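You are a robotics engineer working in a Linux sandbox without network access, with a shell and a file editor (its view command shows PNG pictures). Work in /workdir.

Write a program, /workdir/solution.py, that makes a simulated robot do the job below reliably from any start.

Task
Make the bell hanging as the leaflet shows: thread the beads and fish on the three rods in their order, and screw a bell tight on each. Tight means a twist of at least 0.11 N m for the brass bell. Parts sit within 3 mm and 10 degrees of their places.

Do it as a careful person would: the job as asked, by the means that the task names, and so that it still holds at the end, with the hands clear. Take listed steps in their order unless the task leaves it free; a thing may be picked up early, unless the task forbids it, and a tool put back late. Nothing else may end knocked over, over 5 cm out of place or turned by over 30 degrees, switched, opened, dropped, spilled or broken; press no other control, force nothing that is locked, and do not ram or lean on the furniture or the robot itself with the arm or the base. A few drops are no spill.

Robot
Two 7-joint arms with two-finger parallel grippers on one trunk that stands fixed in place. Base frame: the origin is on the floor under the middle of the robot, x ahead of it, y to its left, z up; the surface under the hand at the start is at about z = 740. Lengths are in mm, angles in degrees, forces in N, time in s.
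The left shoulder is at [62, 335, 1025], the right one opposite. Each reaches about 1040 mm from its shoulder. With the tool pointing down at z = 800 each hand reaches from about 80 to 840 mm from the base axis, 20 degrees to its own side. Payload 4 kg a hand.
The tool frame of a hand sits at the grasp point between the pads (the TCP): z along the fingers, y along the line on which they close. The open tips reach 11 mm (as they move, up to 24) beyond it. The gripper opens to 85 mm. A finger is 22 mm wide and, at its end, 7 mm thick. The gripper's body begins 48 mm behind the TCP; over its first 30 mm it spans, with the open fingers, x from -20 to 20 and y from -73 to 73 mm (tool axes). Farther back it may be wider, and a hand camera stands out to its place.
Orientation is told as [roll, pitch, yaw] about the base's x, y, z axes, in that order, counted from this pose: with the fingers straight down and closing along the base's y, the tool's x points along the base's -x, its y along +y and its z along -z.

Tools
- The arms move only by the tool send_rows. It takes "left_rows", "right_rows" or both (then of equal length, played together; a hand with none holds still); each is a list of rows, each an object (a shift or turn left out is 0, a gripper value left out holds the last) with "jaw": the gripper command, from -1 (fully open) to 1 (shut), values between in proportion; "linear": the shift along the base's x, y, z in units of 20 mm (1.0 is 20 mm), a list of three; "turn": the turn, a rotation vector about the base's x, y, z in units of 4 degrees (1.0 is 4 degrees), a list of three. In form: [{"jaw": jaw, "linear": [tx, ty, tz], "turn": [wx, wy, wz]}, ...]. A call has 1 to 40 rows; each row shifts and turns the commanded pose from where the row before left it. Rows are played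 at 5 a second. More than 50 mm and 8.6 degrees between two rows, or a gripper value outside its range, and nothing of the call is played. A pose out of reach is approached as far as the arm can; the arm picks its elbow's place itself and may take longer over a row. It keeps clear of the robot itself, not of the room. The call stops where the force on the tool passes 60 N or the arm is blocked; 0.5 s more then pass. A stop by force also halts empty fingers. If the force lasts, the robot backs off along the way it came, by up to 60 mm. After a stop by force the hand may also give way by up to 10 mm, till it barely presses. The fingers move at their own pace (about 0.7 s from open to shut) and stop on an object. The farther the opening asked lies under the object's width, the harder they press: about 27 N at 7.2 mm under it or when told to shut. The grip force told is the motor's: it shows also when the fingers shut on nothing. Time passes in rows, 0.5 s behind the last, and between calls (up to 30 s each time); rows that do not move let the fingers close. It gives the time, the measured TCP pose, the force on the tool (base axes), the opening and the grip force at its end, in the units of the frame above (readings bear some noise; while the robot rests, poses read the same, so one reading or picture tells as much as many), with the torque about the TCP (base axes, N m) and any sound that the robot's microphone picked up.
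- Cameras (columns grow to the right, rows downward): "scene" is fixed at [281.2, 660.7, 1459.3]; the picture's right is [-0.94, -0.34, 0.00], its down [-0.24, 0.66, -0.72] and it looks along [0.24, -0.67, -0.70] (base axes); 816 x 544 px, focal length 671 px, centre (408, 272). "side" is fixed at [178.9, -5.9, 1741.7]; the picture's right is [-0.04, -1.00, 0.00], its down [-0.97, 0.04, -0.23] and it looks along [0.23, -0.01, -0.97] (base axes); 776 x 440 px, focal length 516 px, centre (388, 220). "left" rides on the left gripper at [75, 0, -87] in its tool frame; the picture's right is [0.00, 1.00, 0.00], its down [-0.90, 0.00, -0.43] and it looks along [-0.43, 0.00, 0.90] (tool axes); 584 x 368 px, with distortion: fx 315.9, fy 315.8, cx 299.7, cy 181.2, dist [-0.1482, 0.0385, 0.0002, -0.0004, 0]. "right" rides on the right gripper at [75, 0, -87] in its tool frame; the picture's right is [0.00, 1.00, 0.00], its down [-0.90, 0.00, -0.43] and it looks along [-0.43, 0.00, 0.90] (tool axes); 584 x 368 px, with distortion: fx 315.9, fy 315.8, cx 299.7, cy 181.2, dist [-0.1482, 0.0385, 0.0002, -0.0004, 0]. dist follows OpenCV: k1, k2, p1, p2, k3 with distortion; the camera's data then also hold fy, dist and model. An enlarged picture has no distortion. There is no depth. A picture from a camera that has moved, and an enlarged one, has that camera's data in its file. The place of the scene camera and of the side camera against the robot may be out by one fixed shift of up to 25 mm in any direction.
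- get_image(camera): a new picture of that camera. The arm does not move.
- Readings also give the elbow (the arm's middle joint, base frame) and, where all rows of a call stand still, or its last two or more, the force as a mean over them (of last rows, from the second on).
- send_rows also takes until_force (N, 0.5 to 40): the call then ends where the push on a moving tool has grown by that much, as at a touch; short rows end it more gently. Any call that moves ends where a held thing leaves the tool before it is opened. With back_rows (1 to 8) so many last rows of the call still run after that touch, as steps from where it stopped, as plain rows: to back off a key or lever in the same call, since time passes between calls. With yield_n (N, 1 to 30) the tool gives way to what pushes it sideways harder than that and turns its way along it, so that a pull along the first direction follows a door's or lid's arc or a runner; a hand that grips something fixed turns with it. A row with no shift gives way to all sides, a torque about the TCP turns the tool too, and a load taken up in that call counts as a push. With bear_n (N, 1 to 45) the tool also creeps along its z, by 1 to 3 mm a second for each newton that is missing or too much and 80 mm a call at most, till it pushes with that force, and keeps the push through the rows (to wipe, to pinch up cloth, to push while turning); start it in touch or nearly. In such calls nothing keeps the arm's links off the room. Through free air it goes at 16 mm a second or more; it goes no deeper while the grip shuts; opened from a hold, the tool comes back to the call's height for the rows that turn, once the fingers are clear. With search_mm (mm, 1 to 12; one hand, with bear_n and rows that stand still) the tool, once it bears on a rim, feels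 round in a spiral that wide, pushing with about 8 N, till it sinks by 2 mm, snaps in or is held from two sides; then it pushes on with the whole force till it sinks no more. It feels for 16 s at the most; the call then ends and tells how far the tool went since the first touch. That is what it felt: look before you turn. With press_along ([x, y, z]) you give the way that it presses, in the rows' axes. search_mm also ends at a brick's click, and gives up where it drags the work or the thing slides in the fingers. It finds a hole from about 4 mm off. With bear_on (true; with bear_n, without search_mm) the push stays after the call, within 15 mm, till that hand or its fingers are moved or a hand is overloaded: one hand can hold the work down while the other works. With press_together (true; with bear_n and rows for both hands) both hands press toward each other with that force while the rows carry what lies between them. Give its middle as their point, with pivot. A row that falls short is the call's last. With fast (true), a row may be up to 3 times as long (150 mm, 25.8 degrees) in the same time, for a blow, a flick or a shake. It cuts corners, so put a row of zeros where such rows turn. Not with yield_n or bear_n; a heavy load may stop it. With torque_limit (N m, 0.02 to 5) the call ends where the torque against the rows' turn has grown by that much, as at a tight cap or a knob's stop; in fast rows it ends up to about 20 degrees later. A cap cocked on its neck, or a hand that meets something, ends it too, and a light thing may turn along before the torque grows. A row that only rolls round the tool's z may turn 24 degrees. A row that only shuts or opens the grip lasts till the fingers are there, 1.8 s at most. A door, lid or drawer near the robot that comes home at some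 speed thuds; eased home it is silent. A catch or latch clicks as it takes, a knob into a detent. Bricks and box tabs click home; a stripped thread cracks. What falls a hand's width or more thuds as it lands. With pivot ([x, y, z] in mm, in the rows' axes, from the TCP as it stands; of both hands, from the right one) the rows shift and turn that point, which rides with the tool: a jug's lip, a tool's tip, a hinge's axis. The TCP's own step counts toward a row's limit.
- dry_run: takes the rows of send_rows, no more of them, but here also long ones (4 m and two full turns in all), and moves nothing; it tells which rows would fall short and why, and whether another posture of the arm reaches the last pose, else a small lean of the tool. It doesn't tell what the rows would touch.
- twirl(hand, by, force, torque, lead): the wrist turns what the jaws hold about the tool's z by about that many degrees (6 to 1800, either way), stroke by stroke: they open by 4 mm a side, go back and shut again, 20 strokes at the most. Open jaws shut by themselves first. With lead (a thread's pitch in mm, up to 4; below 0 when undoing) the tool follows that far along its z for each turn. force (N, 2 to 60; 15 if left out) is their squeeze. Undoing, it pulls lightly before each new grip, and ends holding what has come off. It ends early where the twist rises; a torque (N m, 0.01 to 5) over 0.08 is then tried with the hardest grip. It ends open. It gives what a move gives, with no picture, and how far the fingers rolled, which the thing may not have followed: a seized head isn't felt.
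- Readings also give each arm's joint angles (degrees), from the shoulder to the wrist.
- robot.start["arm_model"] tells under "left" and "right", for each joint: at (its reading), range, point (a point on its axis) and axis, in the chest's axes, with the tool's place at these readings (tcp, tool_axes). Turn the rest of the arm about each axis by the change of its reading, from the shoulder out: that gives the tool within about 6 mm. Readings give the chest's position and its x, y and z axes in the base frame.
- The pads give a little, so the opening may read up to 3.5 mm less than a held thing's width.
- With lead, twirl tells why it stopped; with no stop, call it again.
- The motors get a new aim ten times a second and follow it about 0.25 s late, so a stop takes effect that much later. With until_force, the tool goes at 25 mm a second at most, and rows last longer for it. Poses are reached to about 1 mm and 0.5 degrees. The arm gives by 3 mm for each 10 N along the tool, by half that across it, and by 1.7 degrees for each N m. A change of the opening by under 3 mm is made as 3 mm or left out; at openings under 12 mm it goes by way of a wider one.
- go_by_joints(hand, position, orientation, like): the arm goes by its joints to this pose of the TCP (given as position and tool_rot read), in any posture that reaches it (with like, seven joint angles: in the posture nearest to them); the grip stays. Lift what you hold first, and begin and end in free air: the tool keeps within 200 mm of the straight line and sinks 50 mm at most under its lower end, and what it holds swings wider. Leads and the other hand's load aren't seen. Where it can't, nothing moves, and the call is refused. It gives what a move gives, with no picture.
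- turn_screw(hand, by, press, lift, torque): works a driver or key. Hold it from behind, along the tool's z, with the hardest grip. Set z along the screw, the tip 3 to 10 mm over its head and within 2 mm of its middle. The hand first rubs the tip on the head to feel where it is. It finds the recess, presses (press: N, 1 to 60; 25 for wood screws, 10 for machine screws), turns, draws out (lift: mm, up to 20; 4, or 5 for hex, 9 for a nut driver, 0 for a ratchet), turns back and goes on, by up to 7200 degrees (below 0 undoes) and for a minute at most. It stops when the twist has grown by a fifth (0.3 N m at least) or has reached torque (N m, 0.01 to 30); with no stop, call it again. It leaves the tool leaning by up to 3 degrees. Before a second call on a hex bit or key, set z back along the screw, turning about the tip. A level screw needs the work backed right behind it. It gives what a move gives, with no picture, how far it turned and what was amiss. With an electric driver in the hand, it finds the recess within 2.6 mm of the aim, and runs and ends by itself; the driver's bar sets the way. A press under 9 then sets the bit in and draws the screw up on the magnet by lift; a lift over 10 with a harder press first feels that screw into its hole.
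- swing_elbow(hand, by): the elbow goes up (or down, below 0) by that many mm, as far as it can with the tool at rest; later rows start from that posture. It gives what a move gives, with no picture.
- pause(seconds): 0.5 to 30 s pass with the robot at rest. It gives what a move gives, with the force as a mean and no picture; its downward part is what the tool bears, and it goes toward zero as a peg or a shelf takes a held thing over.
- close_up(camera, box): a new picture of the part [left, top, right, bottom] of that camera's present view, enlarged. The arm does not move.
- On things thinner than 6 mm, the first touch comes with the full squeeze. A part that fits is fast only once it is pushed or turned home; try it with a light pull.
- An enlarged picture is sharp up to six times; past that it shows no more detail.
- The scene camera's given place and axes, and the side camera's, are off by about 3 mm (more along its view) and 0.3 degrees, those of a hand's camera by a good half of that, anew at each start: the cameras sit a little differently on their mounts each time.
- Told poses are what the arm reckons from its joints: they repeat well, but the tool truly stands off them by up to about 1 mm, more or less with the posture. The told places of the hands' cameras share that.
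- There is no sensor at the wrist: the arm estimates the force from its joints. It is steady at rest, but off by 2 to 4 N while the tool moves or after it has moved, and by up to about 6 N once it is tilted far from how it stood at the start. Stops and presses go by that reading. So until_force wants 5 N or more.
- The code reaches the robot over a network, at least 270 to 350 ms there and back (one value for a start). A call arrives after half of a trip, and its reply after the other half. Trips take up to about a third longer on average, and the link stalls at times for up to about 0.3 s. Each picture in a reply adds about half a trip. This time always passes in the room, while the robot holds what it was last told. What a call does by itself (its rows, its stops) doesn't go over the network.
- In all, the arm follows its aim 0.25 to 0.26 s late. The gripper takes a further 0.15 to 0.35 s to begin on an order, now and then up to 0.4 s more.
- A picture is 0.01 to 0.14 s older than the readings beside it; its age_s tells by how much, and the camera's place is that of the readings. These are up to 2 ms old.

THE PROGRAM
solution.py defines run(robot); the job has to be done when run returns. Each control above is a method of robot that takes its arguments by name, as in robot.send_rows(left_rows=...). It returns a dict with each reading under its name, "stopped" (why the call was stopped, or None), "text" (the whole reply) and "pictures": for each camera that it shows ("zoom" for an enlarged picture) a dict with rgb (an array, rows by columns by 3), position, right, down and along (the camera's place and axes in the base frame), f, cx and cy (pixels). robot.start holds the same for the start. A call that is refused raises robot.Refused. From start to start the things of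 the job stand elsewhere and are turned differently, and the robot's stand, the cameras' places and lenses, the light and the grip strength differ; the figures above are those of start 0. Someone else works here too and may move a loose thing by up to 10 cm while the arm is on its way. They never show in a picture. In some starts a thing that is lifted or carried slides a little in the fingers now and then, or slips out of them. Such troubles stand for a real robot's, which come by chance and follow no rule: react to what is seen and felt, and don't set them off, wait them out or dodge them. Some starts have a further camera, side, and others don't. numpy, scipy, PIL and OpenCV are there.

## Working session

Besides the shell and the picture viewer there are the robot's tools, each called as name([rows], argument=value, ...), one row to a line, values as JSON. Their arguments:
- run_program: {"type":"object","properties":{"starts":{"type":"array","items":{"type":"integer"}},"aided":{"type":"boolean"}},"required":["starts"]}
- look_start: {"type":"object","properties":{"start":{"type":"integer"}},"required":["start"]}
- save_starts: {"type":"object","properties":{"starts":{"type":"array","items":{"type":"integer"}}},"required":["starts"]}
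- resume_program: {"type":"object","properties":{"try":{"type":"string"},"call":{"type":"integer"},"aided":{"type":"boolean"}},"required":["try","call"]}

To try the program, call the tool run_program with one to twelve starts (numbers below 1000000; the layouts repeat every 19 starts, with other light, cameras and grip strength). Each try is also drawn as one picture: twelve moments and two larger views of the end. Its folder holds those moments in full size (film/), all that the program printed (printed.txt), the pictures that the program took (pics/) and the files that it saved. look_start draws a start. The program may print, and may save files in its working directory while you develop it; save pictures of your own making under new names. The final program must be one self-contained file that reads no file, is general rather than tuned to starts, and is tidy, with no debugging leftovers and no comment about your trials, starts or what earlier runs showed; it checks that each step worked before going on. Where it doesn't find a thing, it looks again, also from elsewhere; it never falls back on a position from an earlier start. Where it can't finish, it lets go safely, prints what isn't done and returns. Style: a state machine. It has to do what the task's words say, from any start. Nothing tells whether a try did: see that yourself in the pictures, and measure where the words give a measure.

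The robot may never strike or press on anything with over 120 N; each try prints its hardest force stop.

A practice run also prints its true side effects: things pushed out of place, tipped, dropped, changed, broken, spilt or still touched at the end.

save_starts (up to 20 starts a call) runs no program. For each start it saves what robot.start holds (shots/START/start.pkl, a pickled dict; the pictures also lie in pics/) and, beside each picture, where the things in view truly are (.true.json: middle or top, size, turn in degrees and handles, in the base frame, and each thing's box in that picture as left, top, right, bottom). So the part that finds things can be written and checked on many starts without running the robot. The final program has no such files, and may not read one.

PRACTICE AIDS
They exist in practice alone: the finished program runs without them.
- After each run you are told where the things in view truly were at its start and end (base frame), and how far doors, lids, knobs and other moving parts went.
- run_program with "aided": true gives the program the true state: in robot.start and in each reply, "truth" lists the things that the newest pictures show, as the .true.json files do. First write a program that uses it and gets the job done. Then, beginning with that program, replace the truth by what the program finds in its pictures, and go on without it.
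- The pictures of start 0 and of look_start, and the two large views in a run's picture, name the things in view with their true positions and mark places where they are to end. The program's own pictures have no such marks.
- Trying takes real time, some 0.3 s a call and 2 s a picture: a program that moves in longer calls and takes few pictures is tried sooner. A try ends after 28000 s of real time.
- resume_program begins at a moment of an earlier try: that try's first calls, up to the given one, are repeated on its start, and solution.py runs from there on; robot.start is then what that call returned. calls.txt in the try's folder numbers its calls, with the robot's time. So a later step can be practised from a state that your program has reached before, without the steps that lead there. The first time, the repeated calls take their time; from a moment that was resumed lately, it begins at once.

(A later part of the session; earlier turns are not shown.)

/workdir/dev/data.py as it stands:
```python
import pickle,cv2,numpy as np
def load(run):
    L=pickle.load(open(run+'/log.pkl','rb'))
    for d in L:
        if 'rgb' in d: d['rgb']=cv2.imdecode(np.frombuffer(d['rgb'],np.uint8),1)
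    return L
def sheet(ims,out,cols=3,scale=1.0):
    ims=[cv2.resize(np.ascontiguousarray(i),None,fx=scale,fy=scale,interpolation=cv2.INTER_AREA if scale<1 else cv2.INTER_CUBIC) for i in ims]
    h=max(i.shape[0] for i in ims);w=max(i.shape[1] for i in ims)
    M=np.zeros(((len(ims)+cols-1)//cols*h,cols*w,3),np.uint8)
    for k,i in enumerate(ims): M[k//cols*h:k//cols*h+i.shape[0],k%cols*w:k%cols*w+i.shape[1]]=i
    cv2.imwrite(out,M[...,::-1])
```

run_program(starts=[82,91,93,94,96,89,85,88], aided=true)

```text
start 82: the program ran to its end; ended at 860 s after 540 calls; force stops 0; side effects: bh fish is still touched; picture: runs/020_start82/film.png
truly, at the start (base frame, mm): red barrel bead middle [305.0, -66.0, 756.0], turned -15.0 degrees; green fish middle [395.0, 355.0, 762.0], turned -180.0 degrees; yellow barrel bead middle [346.0, 123.0, 756.0], turned 82.0 degrees; yellow barrel bead middle [347.0, -26.0, 756.0], turned -20.0 degrees; orange fish middle [258.0, 299.0, 762.0], turned 83.0 degrees; white barrel bead middle [415.0, -59.0, 756.0], turned -70.0 degrees; blue fish middle [604.0, 343.0, 747.0], turned -52.0 degrees; red barrel bead middle [365.0, 221.0, 756.0], turned -88.0 degrees; red barrel bead middle [534.0, -67.0, 756.0], turned -136.0 degrees; green fish middle [292.0, 187.0, 762.0], turned 139.0 degrees; yellow barrel bead middle [377.0, 445.0, 756.0], turned 95.0 degrees; brass bell middle [400.0, -105.0, 768.0], turned 89.0 degrees; brass bell middle [326.0, -138.0, 768.0], turned -1.0 degrees; brass bell middle [260.0, -39.0, 768.0], turned 4.0 degrees; bell peg strip middle [415.0, -180.0, 757.0], turned -90.0 degrees; hanging bar middle [450.0, 110.0, 825.0], turned -90.0 degrees
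truly, at the end (base frame, mm): red barrel bead middle [305.0, -66.0, 756.0], turned -15.0 degrees; green fish middle [451.0, 14.0, 808.0], turned -90.0 degrees; yellow barrel bead middle [450.0, 110.0, 785.0], turned 78.0 degrees; yellow barrel bead middle [450.0, 200.0, 831.0], turned -32.0 degrees; orange fish middle [451.0, 104.0, 808.0], turned -90.0 degrees; white barrel bead middle [450.0, 110.0, 831.0], turned -72.0 degrees; blue fish middle [372.0, 234.0, 1085.0], turned 7.0 degrees; red barrel bead middle [450.0, 200.0, 785.0], turned -73.0 degrees; red barrel bead middle [451.0, 20.0, 785.0], turned -131.0 degrees; green fish middle [450.0, 194.0, 808.0], turned -92.0 degrees; yellow barrel bead middle [450.0, 20.0, 831.0], turned 107.0 degrees; brass bell middle [400.0, -105.0, 768.0], turned 89.0 degrees; brass bell middle [326.0, -138.0, 768.0], turned -1.0 degrees; brass bell middle [260.0, -39.0, 768.0], turned 4.0 degrees; hanging bar middle [450.0, 110.0, 825.0], turned -90.0 degrees; fish peg strip middle [415.0, 310.0, 763.0], turned -90.0 degrees
Not done: the blue fish on the middle rod.
Not done: the red bead on the middle rod.
Not done: the bell on the left rod.
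Not done: the bell on the right rod.
Not done: the bell on the middle rod.
t=859 9:aim>set_down 9:aim>set_down 9:set_down!Blocked 9:recover>aim 9:aim>set_down 9:set_down!Blocked 9:recover>aim 9:aim>set_down 9:set_down!Blocked 9:recover>aim 9:aim>set_down 9:set_down!Blocked 9:recover>aim 9:aim>set_down 9:set_down!Blocked 9:recover>aim 9:aim>set_down 9:set_down!Blocked 9:recover>aim 9:aim>set_down 9:set_down!Blocked 9:recover>aim 9:aim>set_down 9:set_down!Blocked 9:recover>aim 9
skews [-3, 0, 0]

start 91: the program ran to its end; ended at 1454 s after 662 calls; force stops 0; side effects: none; picture: runs/020_start91/film.png
truly, at the start (base frame, mm): red barrel bead middle [420.0, -145.0, 756.0], turned -90.0 degrees; green fish middle [323.0, 232.0, 747.0], turned 134.0 degrees; yellow barrel bead middle [671.0, 114.0, 756.0], turned 114.0 degrees; yellow barrel bead middle [539.0, -135.0, 756.0], turned 155.0 degrees; orange fish middle [652.0, 193.0, 762.0], turned 95.0 degrees; white barrel bead middle [474.0, -102.0, 756.0], turned 81.0 degrees; blue fish middle [528.0, 396.0, 762.0], turned 89.0 degrees; red barrel bead middle [452.0, 64.0, 756.0], turned 79.0 degrees; red barrel bead middle [379.0, 75.0, 756.0], turned 165.0 degrees; green fish middle [472.0, 342.0, 762.0], turned -86.0 degrees; yellow barrel bead middle [359.0, 363.0, 756.0], turned -154.0 degrees; brass bell middle [398.0, -253.0, 763.0], turned -21.0 degrees; brass bell middle [476.0, -57.0, 768.0], turned -10.0 degrees; brass bell middle [353.0, -166.0, 768.0], turned 15.0 degrees; fish peg strip middle [515.0, 260.0, 763.0], turned -90.0 degrees; bell peg strip middle [515.0, -230.0, 757.0], turned -90.0 degrees
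truly, at the end (base frame, mm): red barrel bead middle [551.0, -29.0, 785.0], turned -82.0 degrees; green fish middle [551.0, -35.0, 808.0], turned -90.0 degrees; yellow barrel bead middle [551.0, 60.0, 785.0], turned 130.0 degrees; yellow barrel bead middle [551.0, -30.0, 831.0], turned 143.0 degrees; orange fish middle [551.0, 55.0, 808.0], turned -88.0 degrees; white barrel bead middle [551.0, 60.0, 831.0], turned 72.0 degrees; blue fish middle [551.0, 55.0, 854.0], turned -91.0 degrees; red barrel bead middle [550.0, 150.0, 785.0], turned 66.0 degrees; red barrel bead middle [551.0, 60.0, 877.0], turned 146.0 degrees; green fish middle [550.0, 144.0, 808.0], turned -90.0 degrees; yellow barrel bead middle [550.0, 150.0, 831.0], turned -168.0 degrees; brass bell middle [551.0, 60.0, 906.0], turned 7.0 degrees; brass bell middle [550.0, 150.0, 860.0], turned -35.0 degrees; brass bell middle [551.0, -30.0, 860.0], turned -9.0 degrees; fish peg strip middle [516.0, 260.0, 763.0], turned -90.0 degrees; bell peg strip middle [515.0, -230.0, 757.0], turned -90.0 degrees
t=1453 5:grasp>look 5:aim>set_down 5:aim>set_down
skews [-1, -1, 2, 1]

start 93: the program ran to its end; ended at 1515 s after 666 calls; force stops 0; side effects: none; picture: runs/020_start93/film.png
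truly, at the start (base frame, mm): red barrel bead middle [342.0, -162.0, 756.0], turned 16.0 degrees; green fish middle [566.0, 259.0, 762.0], turned -121.0 degrees; yellow barrel bead middle [349.0, 364.0, 756.0], turned 24.0 degrees; yellow barrel bead middle [371.0, -87.0, 756.0], turned -32.0 degrees; orange fish middle [260.0, 38.0, 762.0], turned -108.0 degrees; white barrel bead middle [399.0, -131.0, 756.0], turned -33.0 degrees; blue fish middle [410.0, 246.0, 772.0], turned 129.0 degrees; red barrel bead middle [318.0, 106.0, 756.0], turned 50.0 degrees; red barrel bead middle [253.0, -44.0, 756.0], turned -26.0 degrees; green fish middle [559.0, 155.0, 762.0], turned -134.0 degrees; yellow barrel bead middle [255.0, 232.0, 756.0], turned 15.0 degrees; brass bell middle [296.0, -262.0, 764.0], turned -56.0 degrees; brass bell middle [430.0, -221.0, 778.0], turned -5.0 degrees; brass bell middle [529.0, -313.0, 755.0], turned -50.0 degrees; bell peg strip middle [415.0, -230.0, 757.0], turned -90.0 degrees; hanging bar middle [450.0, 60.0, 825.0], turned -90.0 degrees
truly, at the end (base frame, mm): red barrel bead middle [451.0, -30.0, 785.0], turned 48.0 degrees; green fish middle [451.0, -35.0, 808.0], turned -90.0 degrees; yellow barrel bead middle [451.0, -30.0, 831.0], turned 13.0 degrees; yellow barrel bead middle [450.0, 60.0, 785.0], turned -36.0 degrees; orange fish middle [451.0, 54.0, 808.0], turned -88.0 degrees; white barrel bead middle [450.0, 60.0, 831.0], turned -49.0 degrees; blue fish middle [450.0, 54.0, 854.0], turned -90.0 degrees; red barrel bead middle [450.0, 150.0, 785.0], turned 82.0 degrees; red barrel bead middle [450.0, 60.0, 877.0], turned 23.0 degrees; green fish middle [449.0, 144.0, 808.0], turned -90.0 degrees; yellow barrel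 bead middle [449.0, 149.0, 831.0], turned 13.0 degrees; brass bell middle [450.0, 60.0, 906.0], turned -70.0 degrees; brass bell middle [450.0, 150.0, 860.0], turned -29.0 degrees; brass bell middle [451.0, -30.0, 860.0], turned -71.0 degrees; fish peg strip middle [415.0, 260.0, 763.0], turned -90.0 degrees; bell peg strip middle [415.0, -230.0, 757.0], turned -90.0 degrees
t=1515 4:thread>aim 4:check>inspect 4:inspect>straighten 13:grasp>look 13:aim>set_down
skews [-1, -1, 1, 0]

start 94: the program ran to its end; ended at 1325 s after 603 calls; force stops 0; side effects: none; picture: runs/020_start94/film.png
truly, at the start (base frame, mm): red barrel bead middle [360.0, -24.0, 756.0], turned -65.0 degrees; green fish middle [583.0, 106.0, 762.0], turned 55.0 degrees; yellow barrel bead middle [425.0, 135.0, 756.0], turned 168.0 degrees; yellow barrel bead middle [430.0, -120.0, 756.0], turned -139.0 degrees; orange fish middle [589.0, 301.0, 772.0], turned 111.0 degrees; white barrel bead middle [443.0, -48.0, 756.0], turned 145.0 degrees; blue fish middle [420.0, 40.0, 762.0], turned 87.0 degrees; red barrel bead middle [490.0, 378.0, 756.0], turned -58.0 degrees; red barrel bead middle [331.0, 14.0, 756.0], turned 92.0 degrees; green fish middle [426.0, 352.0, 766.0], turned -42.0 degrees; yellow barrel bead middle [315.0, 461.0, 750.0], turned 141.0 degrees; brass bell middle [390.0, -180.0, 778.0], turned -90.0 degrees; brass bell middle [447.0, -202.0, 778.0], turned 150.0 degrees; brass bell middle [605.0, 3.0, 768.0], turned -141.0 degrees; bell peg strip middle [465.0, -180.0, 757.0], turned -90.0 degrees; fish peg strip middle [465.0, 310.0, 763.0], turned -90.0 degrees
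truly, at the end (base frame, mm): red barrel bead middle [500.0, 21.0, 785.0], turned -54.0 degrees; green fish middle [500.0, 195.0, 808.0], turned -90.0 degrees; yellow barrel bead middle [500.0, 110.0, 785.0], turned -167.0 degrees; yellow barrel bead middle [501.0, 21.0, 831.0], turned -142.0 degrees; orange fish middle [501.0, 105.0, 808.0], turned -90.0 degrees; white barrel bead middle [500.0, 110.0, 831.0], turned 137.0 degrees; blue fish middle [500.0, 105.0, 854.0], turned -90.0 degrees; red barrel bead middle [500.0, 201.0, 785.0], turned -44.0 degrees; red barrel bead middle [500.0, 111.0, 877.0], turned 103.0 degrees; green fish middle [501.0, 15.0, 808.0], turned -90.0 degrees; yellow barrel bead middle [500.0, 200.0, 831.0], turned 151.0 degrees; brass bell middle [500.0, 21.0, 860.0], turned -116.0 degrees; brass bell middle [500.0, 111.0, 906.0], turned 112.0 degrees; brass bell middle [500.0, 201.0, 860.0], turned -158.0 degrees; fish peg strip middle [465.0, 310.0, 763.0], turned -90.0 degrees
t=1325 0:thread>aim
skews [-1, -1, 0, 1]

start 96: the program ran to its end; ended at 1495 s after 609 calls; force stops 0; side effects: none; picture: runs/020_start96/film.png
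truly, at the start (base frame, mm): red barrel bead middle [570.0, -195.0, 756.0], turned -90.0 degrees; green fish middle [586.0, -79.0, 762.0], turned -150.0 degrees; yellow barrel bead middle [625.0, 72.0, 756.0], turned -69.0 degrees; yellow barrel bead middle [630.0, -205.0, 756.0], turned -90.0 degrees; orange fish middle [690.0, 222.0, 772.0], turned -13.0 degrees; white barrel bead middle [573.0, -157.0, 756.0], turned -26.0 degrees; blue fish middle [563.0, 77.0, 762.0], turned 118.0 degrees; red barrel bead middle [565.0, 137.0, 756.0], turned 31.0 degrees; red barrel bead middle [524.0, -74.0, 756.0], turned 141.0 degrees; green fish middle [503.0, 199.0, 762.0], turned 114.0 degrees; yellow barrel bead middle [682.0, 361.0, 751.0], turned 150.0 degrees; brass bell middle [672.0, -167.0, 768.0], turned 85.0 degrees; brass bell middle [554.0, -239.0, 768.0], turned -177.0 degrees; brass bell middle [829.0, -12.0, 768.0], turned -83.0 degrees; fish peg strip middle [665.0, 210.0, 763.0], turned -90.0 degrees; hanging bar middle [700.0, 10.0, 825.0], turned -90.0 degrees
truly, at the end (base frame, mm): red barrel bead middle [700.0, -83.0, 785.0], turned -118.0 degrees; green fish middle [700.0, 91.0, 808.0], turned -90.0 degrees; yellow barrel bead middle [700.0, 6.0, 785.0], turned -50.0 degrees; yellow barrel bead middle [700.0, 96.0, 831.0], turned -149.0 degrees; orange fish middle [700.0, 1.0, 808.0], turned -89.0 degrees; white barrel bead middle [700.0, 6.0, 831.0], turned -36.0 degrees; blue fish middle [700.0, 1.0, 854.0], turned -93.0 degrees; red barrel bead middle [700.0, 97.0, 785.0], turned 40.0 degrees; red barrel bead middle [700.0, 7.0, 877.0], turned 97.0 degrees; green fish middle [701.0, -89.0, 808.0], turned -90.0 degrees; yellow barrel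 bead middle [701.0, -84.0, 831.0], turned 95.0 degrees; brass bell middle [700.0, -84.0, 860.0], turned 72.0 degrees; brass bell middle [700.0, 6.0, 906.0], turned -111.0 degrees; brass bell middle [700.0, 96.0, 860.0], turned -106.0 degrees
t=1495 
skews [0, -4, 1, 1]

start 89: the program ran to its end; ended at 1309 s after 591 calls; force stops 0; side effects: none; picture: runs/020_start89/film.png
truly, at the start (base frame, mm): red barrel bead middle [402.0, -80.0, 756.0], turned 103.0 degrees; green fish middle [280.0, -17.0, 762.0], turned -47.0 degrees; yellow barrel bead middle [572.0, 267.0, 756.0], turned 96.0 degrees; yellow barrel bead middle [411.0, -125.0, 756.0], turned 171.0 degrees; orange fish middle [277.0, 295.0, 766.0], turned -71.0 degrees; white barrel bead middle [308.0, -162.0, 756.0], turned -174.0 degrees; blue fish middle [377.0, 195.0, 762.0], turned 105.0 degrees; red barrel bead middle [363.0, 319.0, 756.0], turned 101.0 degrees; red barrel bead middle [352.0, 32.0, 756.0], turned 83.0 degrees; green fish middle [544.0, 71.0, 762.0], turned -75.0 degrees; yellow barrel bead middle [272.0, 138.0, 756.0], turned -36.0 degrees; brass bell middle [308.0, -82.0, 768.0], turned 40.0 degrees; brass bell middle [399.0, -217.0, 778.0], turned 2.0 degrees; brass bell middle [534.0, -192.0, 768.0], turned 162.0 degrees; hanging bar middle [450.0, 60.0, 825.0], turned -90.0 degrees; bar holder middle [450.0, 60.0, 758.0], turned -90.0 degrees
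truly, at the end (base frame, mm): red barrel bead middle [450.0, -30.0, 785.0], turned 124.0 degrees; green fish middle [450.0, -36.0, 808.0], turned -90.0 degrees; yellow barrel bead middle [449.0, 150.0, 831.0], turned 86.0 degrees; yellow barrel bead middle [449.0, 60.0, 785.0], turned 164.0 degrees; orange fish middle [450.0, 55.0, 808.0], turned -90.0 degrees; white barrel bead middle [450.0, 60.0, 831.0], turned 140.0 degrees; blue fish middle [450.0, 54.0, 854.0], turned -90.0 degrees; red barrel bead middle [450.0, 60.0, 877.0], turned 86.0 degrees; red barrel bead middle [450.0, 149.0, 785.0], turned 111.0 degrees; green fish middle [450.0, 144.0, 808.0], turned -90.0 degrees; yellow barrel bead middle [450.0, -30.0, 831.0], turned -24.0 degrees; brass bell middle [449.0, 150.0, 860.0], turned 20.0 degrees; brass bell middle [450.0, 60.0, 906.0], turned -16.0 degrees; brass bell middle [450.0, -30.0, 860.0], turned 154.0 degrees; fish peg strip middle [415.0, 260.0, 763.0], turned -90.0 degrees; bell peg strip middle [415.0, -230.0, 757.0], turned -90.0 degrees
t=1308 
skews [0, 0, -1, 1]

start 85: the program ran to its end; ended at 1434 s after 629 calls; force stops 0; side effects: none; picture: runs/020_start85/film.png
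truly, at the start (base frame, mm): red barrel bead middle [324.0, -110.0, 756.0], turned 27.0 degrees; green fish middle [493.0, 211.0, 772.0], turned 147.0 degrees; yellow barrel bead middle [526.0, 106.0, 756.0], turned 129.0 degrees; yellow barrel bead middle [318.0, -191.0, 756.0], turned -166.0 degrees; orange fish middle [252.0, 16.0, 762.0], turned 106.0 degrees; white barrel bead middle [435.0, -190.0, 756.0], turned -90.0 degrees; blue fish middle [553.0, -9.0, 762.0], turned 50.0 degrees; red barrel bead middle [353.0, 157.0, 756.0], turned -88.0 degrees; red barrel bead middle [559.0, -105.0, 756.0], turned 75.0 degrees; green fish middle [282.0, 111.0, 762.0], turned 130.0 degrees; yellow barrel bead middle [531.0, 296.0, 756.0], turned -11.0 degrees; brass bell middle [380.0, -115.0, 768.0], turned -111.0 degrees; brass bell middle [405.0, -307.0, 778.0], turned -105.0 degrees; brass bell middle [295.0, -328.0, 768.0], turned 164.0 degrees; bell peg strip middle [415.0, -280.0, 757.0], turned -90.0 degrees; hanging bar middle [450.0, 10.0, 825.0], turned -90.0 degrees
truly, at the end (base frame, mm): red barrel bead middle [450.0, 12.0, 877.0], turned 13.0 degrees; green fish middle [449.0, 95.0, 808.0], turned -90.0 degrees; yellow barrel bead middle [450.0, 11.0, 785.0], turned 131.0 degrees; yellow barrel bead middle [451.0, -79.0, 831.0], turned -162.0 degrees; orange fish middle [450.0, 6.0, 808.0], turned -90.0 degrees; white barrel bead middle [450.0, 11.0, 831.0], turned -99.0 degrees; blue fish middle [450.0, 6.0, 854.0], turned -90.0 degrees; red barrel bead middle [450.0, 101.0, 785.0], turned -92.0 degrees; red barrel bead middle [450.0, -79.0, 785.0], turned 67.0 degrees; green fish middle [451.0, -85.0, 808.0], turned -86.0 degrees; yellow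 barrel bead middle [449.0, 101.0, 831.0], turned -22.0 degrees; brass bell middle [450.0, 101.0, 860.0], turned -133.0 degrees; brass bell middle [450.0, -79.0, 860.0], turned -114.0 degrees; brass bell middle [450.0, 11.0, 906.0], turned 131.0 degrees; bell peg strip middle [415.0, -280.0, 757.0], turned -90.0 degrees; fish peg strip middle [415.0, 210.0, 763.0], turned -90.0 degrees
t=1434 1:grasp>look 1:look>choose 13:grasp>look
skews [-1, -1, 0, 5]

start 88: the program ran to its end; ended at 1434 s after 659 calls; force stops 0; side effects: none; picture: runs/020_start88/film.png
truly, at the start (base frame, mm): red barrel bead middle [320.0, -195.0, 756.0], turned -90.0 degrees; green fish middle [229.0, -87.0, 751.0], turned -27.0 degrees; yellow barrel bead middle [575.0, 242.0, 756.0], turned 92.0 degrees; yellow barrel bead middle [333.0, -127.0, 756.0], turned -7.0 degrees; orange fish middle [345.0, 330.0, 762.0], turned 2.0 degrees; white barrel bead middle [423.0, -159.0, 756.0], turned -147.0 degrees; blue fish middle [353.0, -86.0, 762.0], turned -176.0 degrees; red barrel bead middle [253.0, 28.0, 756.0], turned -75.0 degrees; red barrel bead middle [311.0, -29.0, 756.0], turned -21.0 degrees; green fish middle [518.0, -84.0, 762.0], turned -84.0 degrees; yellow barrel bead middle [564.0, -17.0, 756.0], turned 30.0 degrees; brass bell middle [307.0, -298.0, 768.0], turned 41.0 degrees; brass bell middle [369.0, -178.0, 768.0], turned 75.0 degrees; brass bell middle [549.0, -282.0, 768.0], turned -19.0 degrees; hanging bar middle [450.0, 10.0, 825.0], turned -90.0 degrees; bell hanging leaflet middle [744.0, 71.0, 873.0], turned -80.0 degrees
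truly, at the end (base frame, mm): red barrel bead middle [450.0, -81.0, 785.0], turned -82.0 degrees; green fish middle [450.0, -87.0, 808.0], turned -90.0 degrees; yellow barrel bead middle [450.0, -81.0, 831.0], turned 73.0 degrees; yellow barrel bead middle [450.0, 98.0, 831.0], turned -21.0 degrees; orange fish middle [450.0, 3.0, 808.0], turned -90.0 degrees; white barrel bead middle [450.0, 8.0, 831.0], turned -158.0 degrees; blue fish middle [450.0, 3.0, 854.0], turned -90.0 degrees; red barrel bead middle [450.0, 9.0, 877.0], turned -78.0 degrees; red barrel bead middle [449.0, 98.0, 785.0], turned -13.0 degrees; green fish middle [450.0, 93.0, 808.0], turned -89.0 degrees; yellow barrel bead middle [450.0, 8.0, 785.0], turned 17.0 degrees; brass bell middle [450.0, 8.0, 906.0], turned 9.0 degrees; brass bell middle [449.0, 98.0, 860.0], turned 63.0 degrees; brass bell middle [450.0, -82.0, 860.0], turned -41.0 degrees; bell peg strip middle [415.0, -280.0, 757.0], turned -90.0 degrees; fish peg strip middle [415.0, 210.0, 763.0], turned -90.0 degrees
t=1434 0:grasp>look 0:look>choose 3:check>inspect 3:inspect>straighten 5:aim>set_down
skews [0, 0, 0, 0]
```

```bash
cd /workdir && awk '/^NEXT/{c++} c==9' runs/020_start82/log.txt | cut -c1-230 | head -70
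```

```text
NEXT #363 t=617 
CHOOSE #363 t=617 ('blue fish', 'middle')
    blue fish [605.3 341.8 747.9] tilt 96 yaw -52 sh 0.73  -> left middle cost 33.4 lean 35 yaw -53 slant 90 w 29+7 cpu 1.9
LOOK #363 t=617 
    blue fish [604.5 341.9 746.8] tilt 91 yaw -52 sh 0.66 | true d=[ 0.5 -1.1 -0.2] yaw -52.0 tilt 90 -> left middle cost 32.5 lean 40 yaw -52 slant 90 w 29+7 cpu 3.8
GRASP #371 t=630 
    fit v86 blue fish [603.8 342.2 746.6] tilt 90 yaw -53 sh 0.78 moved [-0.7  0.4 -0.2] | true d=[-0.2 -0.8 -0.4] yaw -52.0 tilt 90
AIM #379 t=644 
    !! aim -> SET_DOWN
SET_DOWN #379 t=644 
    hold v87 gap 28.9 held [15.9 -0.1 19.4] d [-0.1 -0.1  0.3] dturn [1.3 0.4 0.2] slant 89 sh 0.80 | true d=[ 0.5 -0.2  0.5] yaw -52.0 tilt 90
CHOOSE #385 t=660 ('blue fish', 'middle')
    blue fish [349.2   5.7 755.5] tilt 90 yaw 30 sh 0.00  -> left middle cost 17.1 lean 20 yaw 120 slant 70 w 56+11 cpu 0.6
LOOK #385 t=660 
    blue fish [349.3   5.7 754.6] tilt 91 yaw 30 sh 0.67 | true d=[-0.7 -1.3 -0.4] yaw 31.0 tilt 90 -> left middle cost 17.6 lean 21 yaw 120 slant 70 w 56+11 cpu 3.6
GRASP #394 t=679 
    fit v91 blue fish [349.7   5.8 754.7] tilt 91 yaw 30 sh 0.82 moved [0.4 0.1 0.1] | true d=[-0.3 -1.2 -0.3] yaw 31.0 tilt 90
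AIM #402 t=695 
    !! aim -> SET_DOWN
SET_DOWN #402 t=695 
    hold v92 gap 57.2 held [ 0.5  5.6 20.8] d [ 0.5  0.1 -0.6] dturn [-0.9  0.   0.6] slant 70 sh 0.81 | true d=[ 0.  -0.9 -0.1] yaw 30.0 tilt 90
    dry: left hand would fall short: row 12, 13, 14, 15, 16, 17, 18, 19, 20, 21, 22, 24, 25 (row 12: joint 6, 7 at its end (1 is at the shoulder); short by 5.0 mm and 2.0 degrees; another posture of the arm re
    REFUSED go_by_joints it found no way there; nothing moved
    EXC Blocked it found no way there; nothing moved
RECOVER #406 t=704 
    !! recover -> AIM
AIM #409 t=706 
    !! aim -> SET_DOWN
SET_DOWN #409 t=706 
    hold v93 gap 57.2 held [ 0.4  5.7 21.1] d [-0.1  0.   0.3] dturn [-0.1  0.4 -0.1] slant 70 sh 0.85 | true d=[ 0.2 -0.2 -0.1] yaw 5.0 tilt 107
    dry: left hand would fall short: row 4, 5, 6, 7, 8, 9, 10, 11, 12, 13, 14, 15, 16, 17 (row 4: joint 6, 7 at its end (1 is at the shoulder); short by 9.0 mm and 2.0 degrees; another posture of the arm reach
    REFUSED go_by_joints it found no way there; nothing moved
    EXC Blocked it found no way there; nothing moved
RECOVER #413 t=712 
    !! recover -> AIM
AIM #416 t=715 
    !! aim -> SET_DOWN
SET_DOWN #416 t=715 
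    hold v94 gap 57.2 held [ 0.5  5.7 21. ] d [ 0.1  0.  -0.1] dturn [-0.1  0.1 -0.1] slant 69 sh 0.85 | true d=[-0.  -0.4 -0.6] yaw 6.0 tilt 108
    dry: left hand would fall short: row 5, 6, 7, 8, 9, 10, 11, 12, 13, 14, 15, 16, 17, 18, 21 (row 5: joint 6, 7 at its end (1 is at the shoulder); short by 26.0 mm and 4.0 degrees; another posture of the arm
    REFUSED go_by_joints it found no way there; nothing moved
    EXC Blocked it found no way there; nothing moved
RECOVER #420 t=721 
    !! recover -> AIM
AIM #423 t=723 
    !! aim -> SET_DOWN
SET_DOWN #423 t=723 
    hold v95 gap 57.2 held [ 0.3  5.7 21.2] d [-0.1 -0.   0.1] dturn [ 0.1 -0.   0.1] slant 69 sh 0.85 | true d=[ 0.5 -0.8 -0.4] yaw 6.0 tilt 108
    dry: left hand would fall short: row 5, 6, 7, 8, 9, 10, 11, 12, 13, 14, 15, 16, 17, 18, 21 (row 5: joint 6, 7 at its end (1 is at the shoulder); short by 17.0 mm and 3.0 degrees; another posture of the arm
    REFUSED go_by_joints it found no way there; nothing moved
    EXC Blocked it found no way there; nothing moved
RECOVER #427 t=729 
    !! recover -> AIM
AIM #430 t=732 
    !! aim -> SET_DOWN
SET_DOWN #430 t=732 
    hold v96 gap 57.2 held [ 0.5  5.7 21. ] d [ 0.1  0.  -0.1] dturn [-0.1  0.2 -0. ] slant 69 sh 0.85 | true d=[ 0.4 -0.  -0.1] yaw 6.0 tilt 108
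    dry: left hand would fall short: row 5, 6, 7, 8, 9, 10, 11, 12, 13, 14, 15, 16, 17, 18, 21 (row 5: joint 6, 7 at its end (1 is at the shoulder); short by 18.0 mm and 3.0 degrees; another posture of the arm
    REFUSED go_by_joints it found no way there; nothing moved
    EXC Blocked it found no way there; nothing moved
RECOVER #434 t=737 
    !! recover -> AIM
AIM #437 t=740 
    !! aim -> SET_DOWN
SET_DOWN #437 t=740 
    hold v97 gap 57.2 held [ 0.4  5.7 21.1] d [-0. -0.  0.] dturn [0. 0. 0.] slant 69 sh 0.85 | true d=[-0.4 -0.3 -0.4] yaw 6.0 tilt 108
    dry: left hand would fall short: row 5, 6, 7, 8, 9, 10, 11, 12, 13, 14, 15, 16, 17, 18, 21 (row 5: joint 6, 7 at its end (1 is at the shoulder); short by 9.0 mm and 2.0 degrees; another posture of the arm 
    REFUSED go_by_joints it found no way there; nothing moved
    EXC Blocked it found no way there; nothing moved
RECOVER #441 t=745 
```

View /workdir/runs/020_start82/film.png

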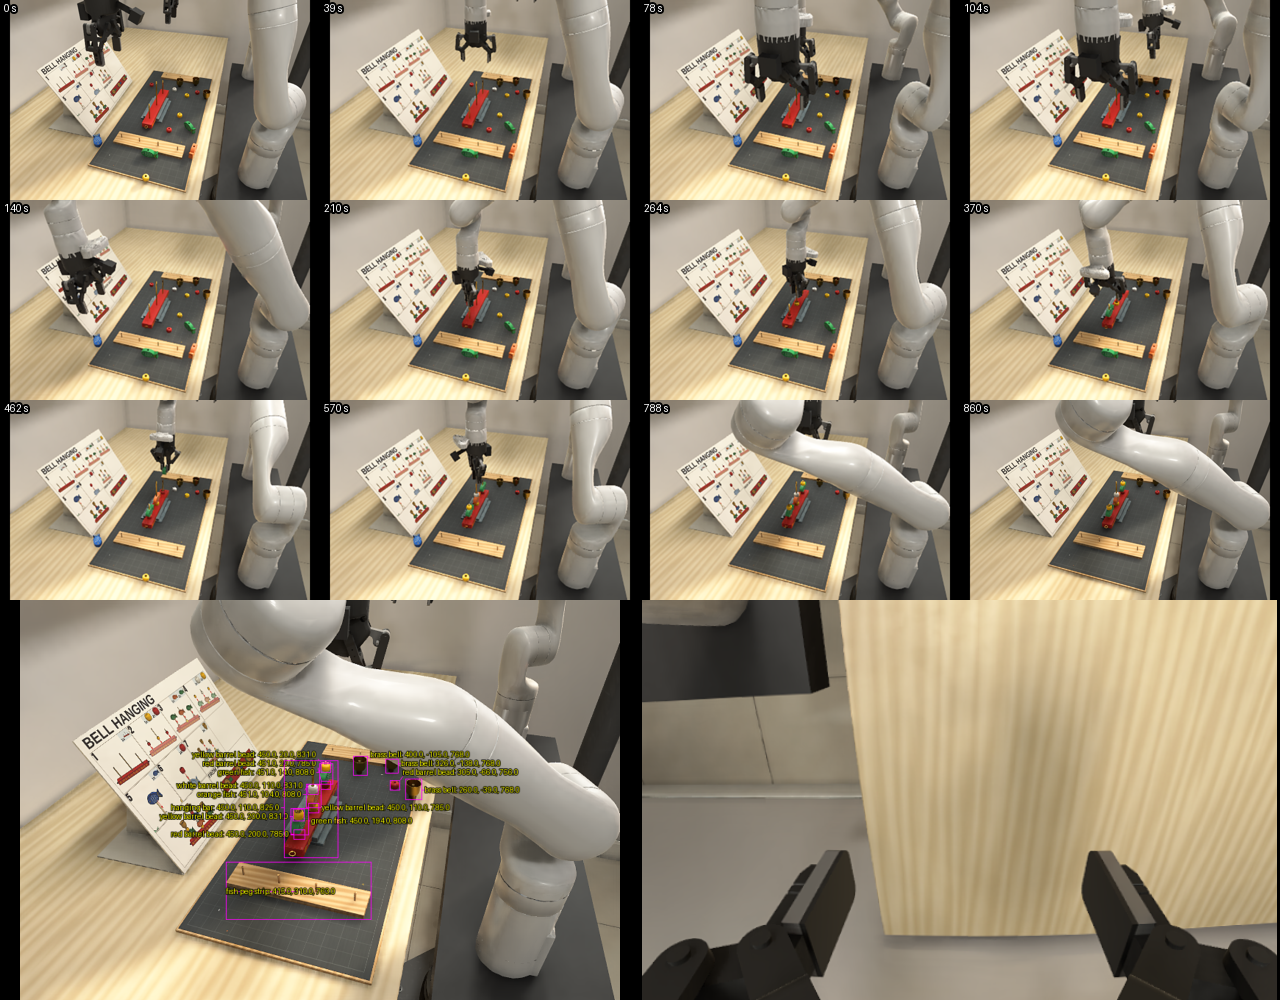

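```bash
cd /workdir && python - <<'P'
import pickle, numpy as np
np.set_printoptions(precision=0, suppress=True, linewidth=200)
S=pickle.load(open('runs/020_start82/snaps.pkl','rb'))
for i,s in enumerate(S):
    if s['n']>=340 and s['n']<=425:
        a=s['arms'][0]
        print(i,s['state'],s['n'],s['arm'],a[0][0],a[0][1][:,2]*100,a[2])
P
sed -n 395,412p runs/020_start82/calls.txt | cut -c1-250; python - <<'P'
import pickle
s=pickle.load(open('/workdir/shots/0/start.pkl','rb'))
print(s['arm_model']['left']['range'])
P
```

```text
62 grasp 340 left [384. 444. 853.] [  -5.   -2. -100.] [ 22.  33.  58. 120. -36.  50.  17.]
63 aim 348 left [380. 444. 790.] [  -0.   -0. -100.] [ 15.  38.  49. 127. -50.  37.  26.]
64 thread 353 left [437.   0. 888.] [   0.    0. -100.] [ 76.  47.  63.  90. -44.  70. -60.]
65 check 359 left [451.  19. 869.] [  -0.   -1. -100.] [ 72.  48.  62.  92. -45.  68. -55.]
66 next 363 left [449.  16. 916.] [  -1.   -1. -100.] [ 74.  44.  64.  88. -41.  73. -59.]
67 choose 363 left [449.  16. 916.] [  -1.   -1. -100.] [ 74.  44.  64.  88. -41.  73. -59.]
68 look 363 left [449.  16. 916.] [  -1.   -1. -100.] [ 74.  44.  64.  88. -41.  73. -59.]
69 grasp 371 left [569. 373. 836.] [ 42. -40. -82.] [  7.  44.  46. 113. -84.  63. -36.]
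70 aim 379 left [600. 346. 785.] [ 41. -50. -76.] [  3.  54.  39. 108. -92.  67. -35.]
71 set_down 379 left [600. 346. 785.] [ 41. -50. -76.] [  3.  54.  39. 108. -92.  67. -35.]
72 choose 385 left [344.   2. 796.] [ 55.  34. -76.] [  67.   48.  -13.  106. -122.  -61. -153.]
73 look 385 left [344.   2. 796.] [ 55.  34. -76.] [  67.   48.  -13.  106. -122.  -61. -153.]
74 grasp 394 left [366. -21. 844.] [-17.  30. -94.] [  21.   70.  -74.   75. -124.  -98.  148.]
75 aim 402 left [355.   1. 787.] [-16.  32. -93.] [  19.   74.  -72.   82. -121.  -93.  144.]
76 set_down 402 left [355.   1. 787.] [-16.  32. -93.] [  19.   74.  -72.   82. -121.  -93.  144.]
77 recover 406 left [ 391.  232. 1043.] [  -3.    6. -100.] [ -24.   63. -122.   97. -126. -117.  176.]
78 aim 409 left [ 391.  230. 1046.] [  -3.    6. -100.] [ -24.   63. -122.   97. -126. -118.  176.]
79 set_down 409 left [ 391.  230. 1046.] [  -3.    6. -100.] [ -24.   63. -122.   97. -126. -118.  176.]
80 recover 413 left [ 390.  231. 1047.] [  -3.    6. -100.] [ -24.   63. -122.   97. -126. -118.  176.]
81 aim 416 left [ 389.  231. 1052.] [  -2.    5. -100.] [ -25.   62. -122.   97. -126. -118.  175.]
82 set_down 416 left [ 389.  231. 1052.] [  -2.    5. -100.] [ -25.   62. -122.   97. -126. -118.  175.]
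83 recover 420 left [ 389.  232. 1053.] [  -2.    5. -100.] [ -25.   62. -122.   97. -126. -118.  175.]
84 aim 423 left [ 388.  230. 1057.] [  -2.    5. -100.] [ -25.   62. -123.   96. -126. -118.  175.]
85 set_down 423 left [ 388.  230. 1057.] [  -2.    5. -100.] [ -25.   62. -123.   96. -126. -118.  175.]
395 683.9 s send_rows
396 684.5 s dry_run
397 686.6 s send_rows
398 687.0 s close_up
399 688.9 s send_rows
400 692.1 s send_rows
401 694.0 s send_rows
402 695.3 s send_rows
403 696.0 s close_up
404 698.1 s dry_run
405 702.2 s send_rows
406 703.6 s send_rows
407 704.9 s send_rows
408 706.3 s send_rows
409 707.0 s close_up
410 709.2 s dry_run
411 710.7 s send_rows
412 712.1 s send_rows
[[-175.0, 175.0], [-126.0, 126.0], [-175.0, 175.0], [2.0, 145.0], [-175.0, 175.0], [-117.0, 117.0], [-175.0, 175.0]]
```

```bash
cd /workdir && grep -h -E "dry:|REFUSED" runs/0{11,13,18,19,20}_*/log.txt | grep -v "^$" | cut -c1-260 | awk '{k=substr($0,1,20); c[k]++} END{for(k in c) print c[k],k}'; for d in runs/0{18,19,20}_*; do n=$(grep -c "dry:" $d/log.txt); [ $n -gt 0 ] && echo $d $n; done; grep -h "dry:" runs/0{18,19}_*/log.txt runs/020_start{85,88,89,91,93,94,96}/log.txt | sed -e 's/row [0-9, ]*(/(/' | cut -c1-200 | head -20
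```

```text
23     dry: left hand w
20     REFUSED go_by_jo
runs/018_start59 2
runs/019_start63 1
runs/020_start82 20
    dry: left hand would fall short: (row 14: joint 3, 7 at its end (1 is at the shoulder); short by 4.0 mm and 3.0 degrees; another posture of the arm reaches the last pose)
    dry: left hand would fall short: (row 14: joint 3, 7 at its end (1 is at the shoulder); short by 4.0 mm and 2.0 degrees; another posture of the arm reaches the last pose)
    dry: left hand would fall short: (row 25: the arm would meet the robot's body; short by 18.0 mm and 3.0 degrees; another posture of the arm reaches the last pose)grep: runs/011_*/log.txt: No such file or directory
```

```bash
cd /workdir && python - <<'P'
import pickle, numpy as np, glob
np.set_printoptions(precision=0, suppress=True, linewidth=200)
for d in sorted(glob.glob('runs/0[12][890]_*')):
    try: S=pickle.load(open(d+'/snaps.pkl','rb'))
    except Exception: continue
    out=[]
    for k in (0,1):
        Q=np.array([s['arms'][k][2] for s in S[3:]])
        out.append(f"q3 {Q[:,2].min():5.0f}..{Q[:,2].max():4.0f} q5 {Q[:,4].min():5.0f}..{Q[:,4].max():4.0f} q6 {Q[:,5].min():4.0f}..{Q[:,5].max():4.0f} q7 {Q[:,6].min():5.0f}..{Q[:,6].max():4.0f}")
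    print(d[5:], ' | '.join(out))
S=pickle.load(open('runs/020_start82/snaps.pkl','rb'))
for i,s in enumerate(S[:66]):
    if s['state'] in ('aim','check','calibrate','survey','choose'):
        a=s['arms'][0]
        print(i,s['state'],s['n'],s['arm'],a[0][0],a[0][1][:,2]*100,a[2])
P
```

```text
018_start48 q3   -27..  56 q5   -77..  40 q6   19..  84 q7   -72.. 172 | q3   -36..   1 q5     1.. 140 q6   42.. 102 q7    23.. 115
018_start54 q3   -52..   6 q5   -22..  49 q6   17..  80 q7   -55.. 127 | q3   -55..  83 q5   -62..  44 q6   34..  93 q7  -103.. 113
018_start58 q3   -93..   0 q5     0..  53 q6   28.. 100 q7  -120.. 163 | q3   -40..  49 q5   -43..  38 q6   32..  98 q7  -117.. 163
018_start59 q3  -154.. -15 q5   -16..  44 q6   49..  80 q7   100.. 157 | q3   -41.. 154 q5    -4..  34 q6   75..  93 q7    74.. 123
018_start61 q3   -60..  16 q5    -9.. 134 q6   30..  84 q7  -143.. 116 | q3   -59..  76 q5   -52..  53 q6   29..  85 q7  -101.. 151
018_start65 q3   -44.. -11 q5     1..  44 q6   26..  80 q7   -12.. 116 | q3   -62..  54 q5   -93..  88 q6   23..  88 q7   -99.. 161
019_start63 q3  -109..  64 q5   -74..  89 q6   22..  99 q7   -63.. 149 | q3   -85.. -21 q5     2..  99 q6   49..  91 q7    20.. 115
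019_start64 q3  -113..  26 q5   -13..  90 q6   -8.. 103 q7  -142.. 163 | q3   -44..  14 q5   -10.. 100 q6   29..  85 q7   -99.. 126
019_start66 q3   -51..  27 q5   -16..  96 q6   27..  86 q7  -122.. 127 | q3   -65..  22 q5   -13..  86 q6   20..  95 q7  -123.. 130
019_start68 q3   -54..  28 q5   -22.. 131 q6   25..  87 q7  -120.. 126 | q3   -40..  14 q5   -12.. 104 q6   30..  80 q7   -80.. 136
019_start70 q3   -62..  44 q5   -38..  82 q6   19..  92 q7  -110.. 130 | q3   -59..  17 q5   -10.. 110 q6   32..  80 q7   -97.. 130
019_start71 q3   -67..   7 q5   -44.. 133 q6  -15..  98 q7   -63.. 148 | q3   -60..  14 q5   -10.. 129 q6   27..  80 q7   -87.. 131
019_start77 q3   -50..  52 q5   -26.. 134 q6  -36..  97 q7  -108.. 158 | q3   -32.. 102 q5   -12.. 156 q6  -87..  96 q7  -116.. 121
019_start78 q3   -61..  15 q5   -12..  96 q6   26..  99 q7  -112.. 150 | q3   -60..  27 q5   -12.. 103 q6   25..  83 q7   -94.. 137
020_start82 q3  -126..  76 q5  -131..  27 q6 -118..  81 q7  -153.. 176 | q3   -42.. -34 q5     3..  30 q6   80..  80 q7   103.. 113
020_start85 q3   -51..  30 q5   -23..  47 q6   28..  80 q7  -121.. 119 | q3   -95..  22 q5   -20..  50 q6   27..  99 q7  -124.. 114
020_start88 q3  -106.. -13 q5    -9..  66 q6   22..  96 q7  -115.. 116 | q3  -102..  24 q5   -14..  88 q6   19..  93 q7   -97.. 146
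020_start89 q3   -61..  15 q5   -14..  55 q6   20..  93 q7  -124.. 118 | q3   -40..  19 q5   -13..  45 q6   32..  80 q7   -96.. 122
020_start91 q3   -58..  78 q5   -63..  64 q6   22.. 104 q7  -126.. 135 | q3   -78..  13 q5    -8..  49 q6   36..  84 q7   -88.. 118
020_start93 q3   -62..  54 q5   -33..  52 q6   18.. 103 q7  -102.. 132 | q3   -55..  20 q5   -24..  94 q6   34..  84 q7   -90.. 128
020_start94 q3   -41..  47 q5   -70..  42 q6   26..  80 q7   -88.. 140 | q3   -45..  12 q5   -10..  50 q6   38..  89 q7   -95.. 118
020_start96 q3   -95..  -3 q5     0..  71 q6   29.. 103 q7  -120.. 123 | q3   -42..  24 q5   -10..  47 q6   36.. 100 q7  -117.. 120
2 calibrate 9 left [ 380.   40. 1110.] [   8.    0. -100.] [ 15.  18. -42.  78.  16.  86. 124.]
3 survey 43 right [ 360.  481. 1081.] [   0.   -0. -100.] [-42.   4. -16.  96.   1.  80. 116.]
4 choose 75 left [ 421.  109. 1050.] [ 47.   1. -88.] [ 41.   3.  -5. 110.  27.  50. 120.]
7 aim 92 left [366. 220. 789.] [  -1.    0. -100.] [ 24.  30.   6. 128.  -7.  22. 139.]
9 check 102 left [449. 199. 822.] [  -0.    0. -100.] [ 25.  32.   9. 111.  -8.  38. 129.]
11 choose 106 left [453. 202. 871.] [  -0.    0. -100.] [ 25.  27.  10. 108.  -6.  46. 128.]
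14 aim 122 left [347. 122. 788.] [  -1.    2. -100.] [ 42.  32.   7. 123.  -7.  27. 106.]
16 check 134 left [451. 109. 868.] [   0.    1. -100.] [ 38.  31.  12. 102.  -8.  49. 103.]
18 choose 138 left [451. 112. 871.] [   0.    1. -100.] [ 38.  30.  13. 101.  -8.  49. 102.]
21 aim 154 left [534. -70. 791.] [  -0.    1. -100.] [ 46.  57.  13.  64. -12.  61.  86.]
23 check 166 left [450.  18. 824.] [   1.    1. -100.] [ 49.  40.  15.  94. -12.  48.  81.]
25 choose 170 left [450.  22. 871.] [   1.    1. -100.] [ 49.  36.  17.  91. -11.  54.  80.]
28 aim 186 left [299. 181. 798.] [-13.  13. -98.] [ 54.  32.  27. 127. -19.  36.  28.]
30 check 198 left [451. 202. 853.] [ -2. -18. -98.] [ 49.  38.  58. 113. -51.  60. -54.]
32 choose 202 left [453. 210. 894.] [ -2. -18. -98.] [ 50.  34.  61. 110. -46.  64. -58.]
35 aim 220 left [256. 282. 794.] [  6.  51. -86.] [ 74.  38.  35. 141.  10.  26.  47.]
37 check 233 left [450. 119. 843.] [  1. -51. -86.] [ 43.  42.  52. 117. -74.  68. -36.]
39 choose 237 left [450. 150. 882.] [  1. -51. -86.] [ 42.  38.  57. 116. -67.  72. -39.]
42 aim 253 left [400. 355. 797.] [  -0.    1. -100.] [ 26.  34.  42. 126. -42.  34.  47.]
44 check 264 left [451.  18. 846.] [  -1.   -0. -100.] [ 76.  57.  73.  93. -56.  74. -83.]
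46 choose 268 left [453.  16. 892.] [  -1.   -0. -100.] [ 77.  54.  76.  89. -53.  79. -86.]
49 aim 284 left [349. -27. 789.] [   0.   -1. -100.] [ 84.  50.  54. 105. -52.  53. -50.]
51 check 296 left [452. 200. 867.] [  -1.   -1. -100.] [ 56.  37.  58. 109. -38.  56. -15.]
53 choose 300 left [450. 197. 916.] [  -1.   -0. -100.] [ 60.  33.  62. 106. -33.  63. -20.]
56 aim 316 left [416. -60. 789.] [   1.   -0. -100.] [ 76.  55.  52.  90. -49.  59. -44.]
58 check 328 left [452. 110. 868.] [  -0.   -1. -100.] [ 66.  41.  59. 102. -41.  60. -31.]
60 choose 332 left [449. 106. 916.] [  -0.   -1. -100.] [ 68.  38.  62.  99. -36.  67. -35.]
63 aim 348 left [380. 444. 790.] [  -0.   -0. -100.] [ 15.  38.  49. 127. -50.  37.  26.]
65 check 359 left [451.  19. 869.] [  -0.   -1. -100.] [ 72.  48.  62.  92. -45.  68. -55.]
```

```bash
cd /workdir && cp solution.py /tmp/sol_020.py && python - <<'P'
import pickle, json, glob
import numpy as np
print(glob.glob('shots/*')[:50])
s=pickle.load(open('shots/0/start.pkl','rb'))
print(s.keys()); print(s['arm_model']['left'])
P
ls runs/020_start82 | head; cat dev/lab.py | head -70
```

```text
['shots/3', 'shots/39', 'shots/8', 'shots/5', 'shots/17', 'shots/9', 'shots/48', 'shots/2', 'shots/11', 'shots/13', 'shots/6', 'shots/14', 'shots/41', 'shots/7', 'shots/0', 'shots/10', 'shots/18', 'shots/15', 'shots/43', 'shots/12', 'shots/16', 'shots/50', 'shots/4', 'shots/1']
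dict_keys(['stopped', 'text', 't', 'left_position', 'left_tool_rot', 'left_ft_force', 'left_torque', 'left_finger_gap', 'left_gripper_force', 'left_joint angles', 'left_elbow', 'right_position', 'right_tool_rot', 'right_ft_force', 'right_torque', 'right_finger_gap', 'right_gripper_force', 'right_joint angles', 'right_elbow', 'chest position', 'chest axes', 'pictures', 'arm_model'])
{'at': [17.96, 34.99, -22.54, 54.79, 12.67, 92.31, 143.75], 'range': [[-175.0, 175.0], [-126.0, 126.0], [-175.0, 175.0], [2.0, 145.0], [-175.0, 175.0], [-117.0, 117.0], [-175.0, 175.0]], 'point': [[60.0, 330.0, -128.4], [61.7, 335.1, 0.0], [178.4, 304.0, 172.4], [289.4, 261.8, 346.1], [453.7, 133.8, 355.8], [539.0, 71.1, 360.0], [538.8, 70.9, 192.6]], 'axis': [[0.0, 0.0, -1.0], [0.3083, 0.9513, 0.0], [0.5455, -0.1768, 0.8193], [0.5835, 0.7818, -0.2198], [0.8061, -0.5904, 0.0397], [0.5909, 0.8067, -0.0006], [-0.0008, -0.0001, -1.0]], 'slides': [False, False, False, False, False, False, False], 'tcp': [538.7, 70.9, 50.5], 'tool_axes': [[-1.0, -0.0006, 0.0008], [-0.0006, 1.0, -0.0001], [-0.0008, -0.0001, -1.0]]}
calls.txt
film
film.png
log.pkl
log.txt
pics
printed.txt
snaps.pkl
solution.py
import sys,glob,time; sys.path.insert(0,'/workdir/dev')
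from data import *
for f in sorted(glob.glob('/workdir/src/p*.py')): exec(compile(open(f).read(),f,'exec'))
np.set_printoptions(precision=2,suppress=True,linewidth=200)
RUNS=sorted(glob.glob('/workdir/runs/01[01]_*'))
NOERR=Pose(np.zeros(3))
def mk(d,err=NOERR):
    tool=Pose(d['tool_p'],d['tool_R']); m=tool.inverse()@Pose(np.array(d['position'],float),np.array([d['right'],d['down'],d['along']],float).T)
    return View(d,tool,d['gap'],Pose(m.p+err.p,err.R@m.R))
def bar_of(L):
    T=L[0]['truth']; b=[t for t in T if t['name'] in('hanging bar','bar holder')]
    if b: B=np.array(b[0]['centre'])
    else: B=np.array([t for t in T if t['name']=='bell peg strip'][0]['centre'])+[35,290,0]
    B[2]=777; return B
def draw(view,items,k=1):
    im=cv2.resize((view.rgb*255).astype('u1'),None,fx=k,fy=k,interpolation=cv2.INTER_CUBIC)
    for it in items:
        sh,po=it[:2]
        l=outline(sh,po,view,max(1,4/view.scale(po.p)/k))
        for u,o,s in zip(l.uv,l.outer,view.shows(l.uv)):
            if np.abs(u).max()<3000: cv2.circle(im,tuple(np.round((u+.5)*k-.5).astype(int).tolist()),0 if k==1 else 1,((0,255,255) if o else (255,0,255)) if s else (90,90,255),-1)
        if len(it)>2: cv2.putText(im,it[2],tuple((np.clip(view.project(po.p),-999,1999)*k+[8,-12]).astype(int).tolist()),0,.45,(255,255,255),1)
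    return im
def true_pose(t):
    c=np.array(t['centre']); n=t['name'].split()[-1]
    if n=='fish':
        R=turn(Z,t['yaw']); return FISH,Pose(c-5.75*R[:,0],R)
    return {'bead':BEAD,'bell':BELL}[n],Pose(c)
import pickle
CAL=pickle.load(open('/workdir/dev/cal.pkl','rb'))
def mkc(r,d): return mk(d,Pose(*CAL[r,d['side']]))
def pairs(r,L):
    for i,d in enumerate(L):
        if d['tag']=='v1' and i+1<len(L) and L[i+1]['tag']=='v2': yield d['thing'],L[i-1],d,L[i+1]
def kind_of(t):
    n=t['name'].split(); return 'bell' if n[-1]=='bell' else n[0]+' '+n[-1]
def bench_of(r,L):
    b=Bench(Pose(bar_of(L))); ok=b.find_fixtures([mkc(r,d) for d in L if d['tag'] in('survey','leaf')]); assert ok; return b
def centre_of(p): return p.pose.to_base([5.75,0,0]) if p.shape is FISH else p.pose.p
def all_truth(r):
    from truth import layout
    return [t for t in layout(int(r.split('start')[-1])) if t['name'].split()[-1] in('bead','fish','bell')]
def mkv(d):
    if 'mount' in d: return View(d,Pose(d['tool_p'],d['tool_R']),d['gap'],Pose(*d['mount']))
    return mk(d,Pose(*d['err']))
def restore(S,k):
    def pt(t): return Part(t[0],Pose(*t[1]),t[2],0,t[3],t[4])
    B=S['bench']; b=Bench(Pose(*B['bar']))
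    for n in('holder','mat','leaflet'): setattr(b,n,B[n] and Pose(*B[n]))
    b.strips=[Pose(*q) for q in B['strips']]; b.loose=[pt(t) for t in B['loose']]; b.stacks={r:[pt(t) for t in s] for r,s in B['stacks'].items()}
    arms=fake_arms(k)
    for a,(p,m,q,g) in zip(arms,S['arms']): a.pose=a.aim=Pose(*p); a.mount=Pose(*m); a.q=q; a.gap=g
    return b,arms
class FakeRobot:
    def __init__(s,k): s.start=pickle.load(open(f'/workdir/shots/{k%19}/start.pkl','rb'))
def fake_arms(k):
    rb=FakeRobot(k); arms=[Arm(rb,s) for s in('left','right')]
    for a in arms: a.pose=Pose(np.array([360,480.*a.sign,1080]),tool_turn(90*a.sign))
    return arms
```

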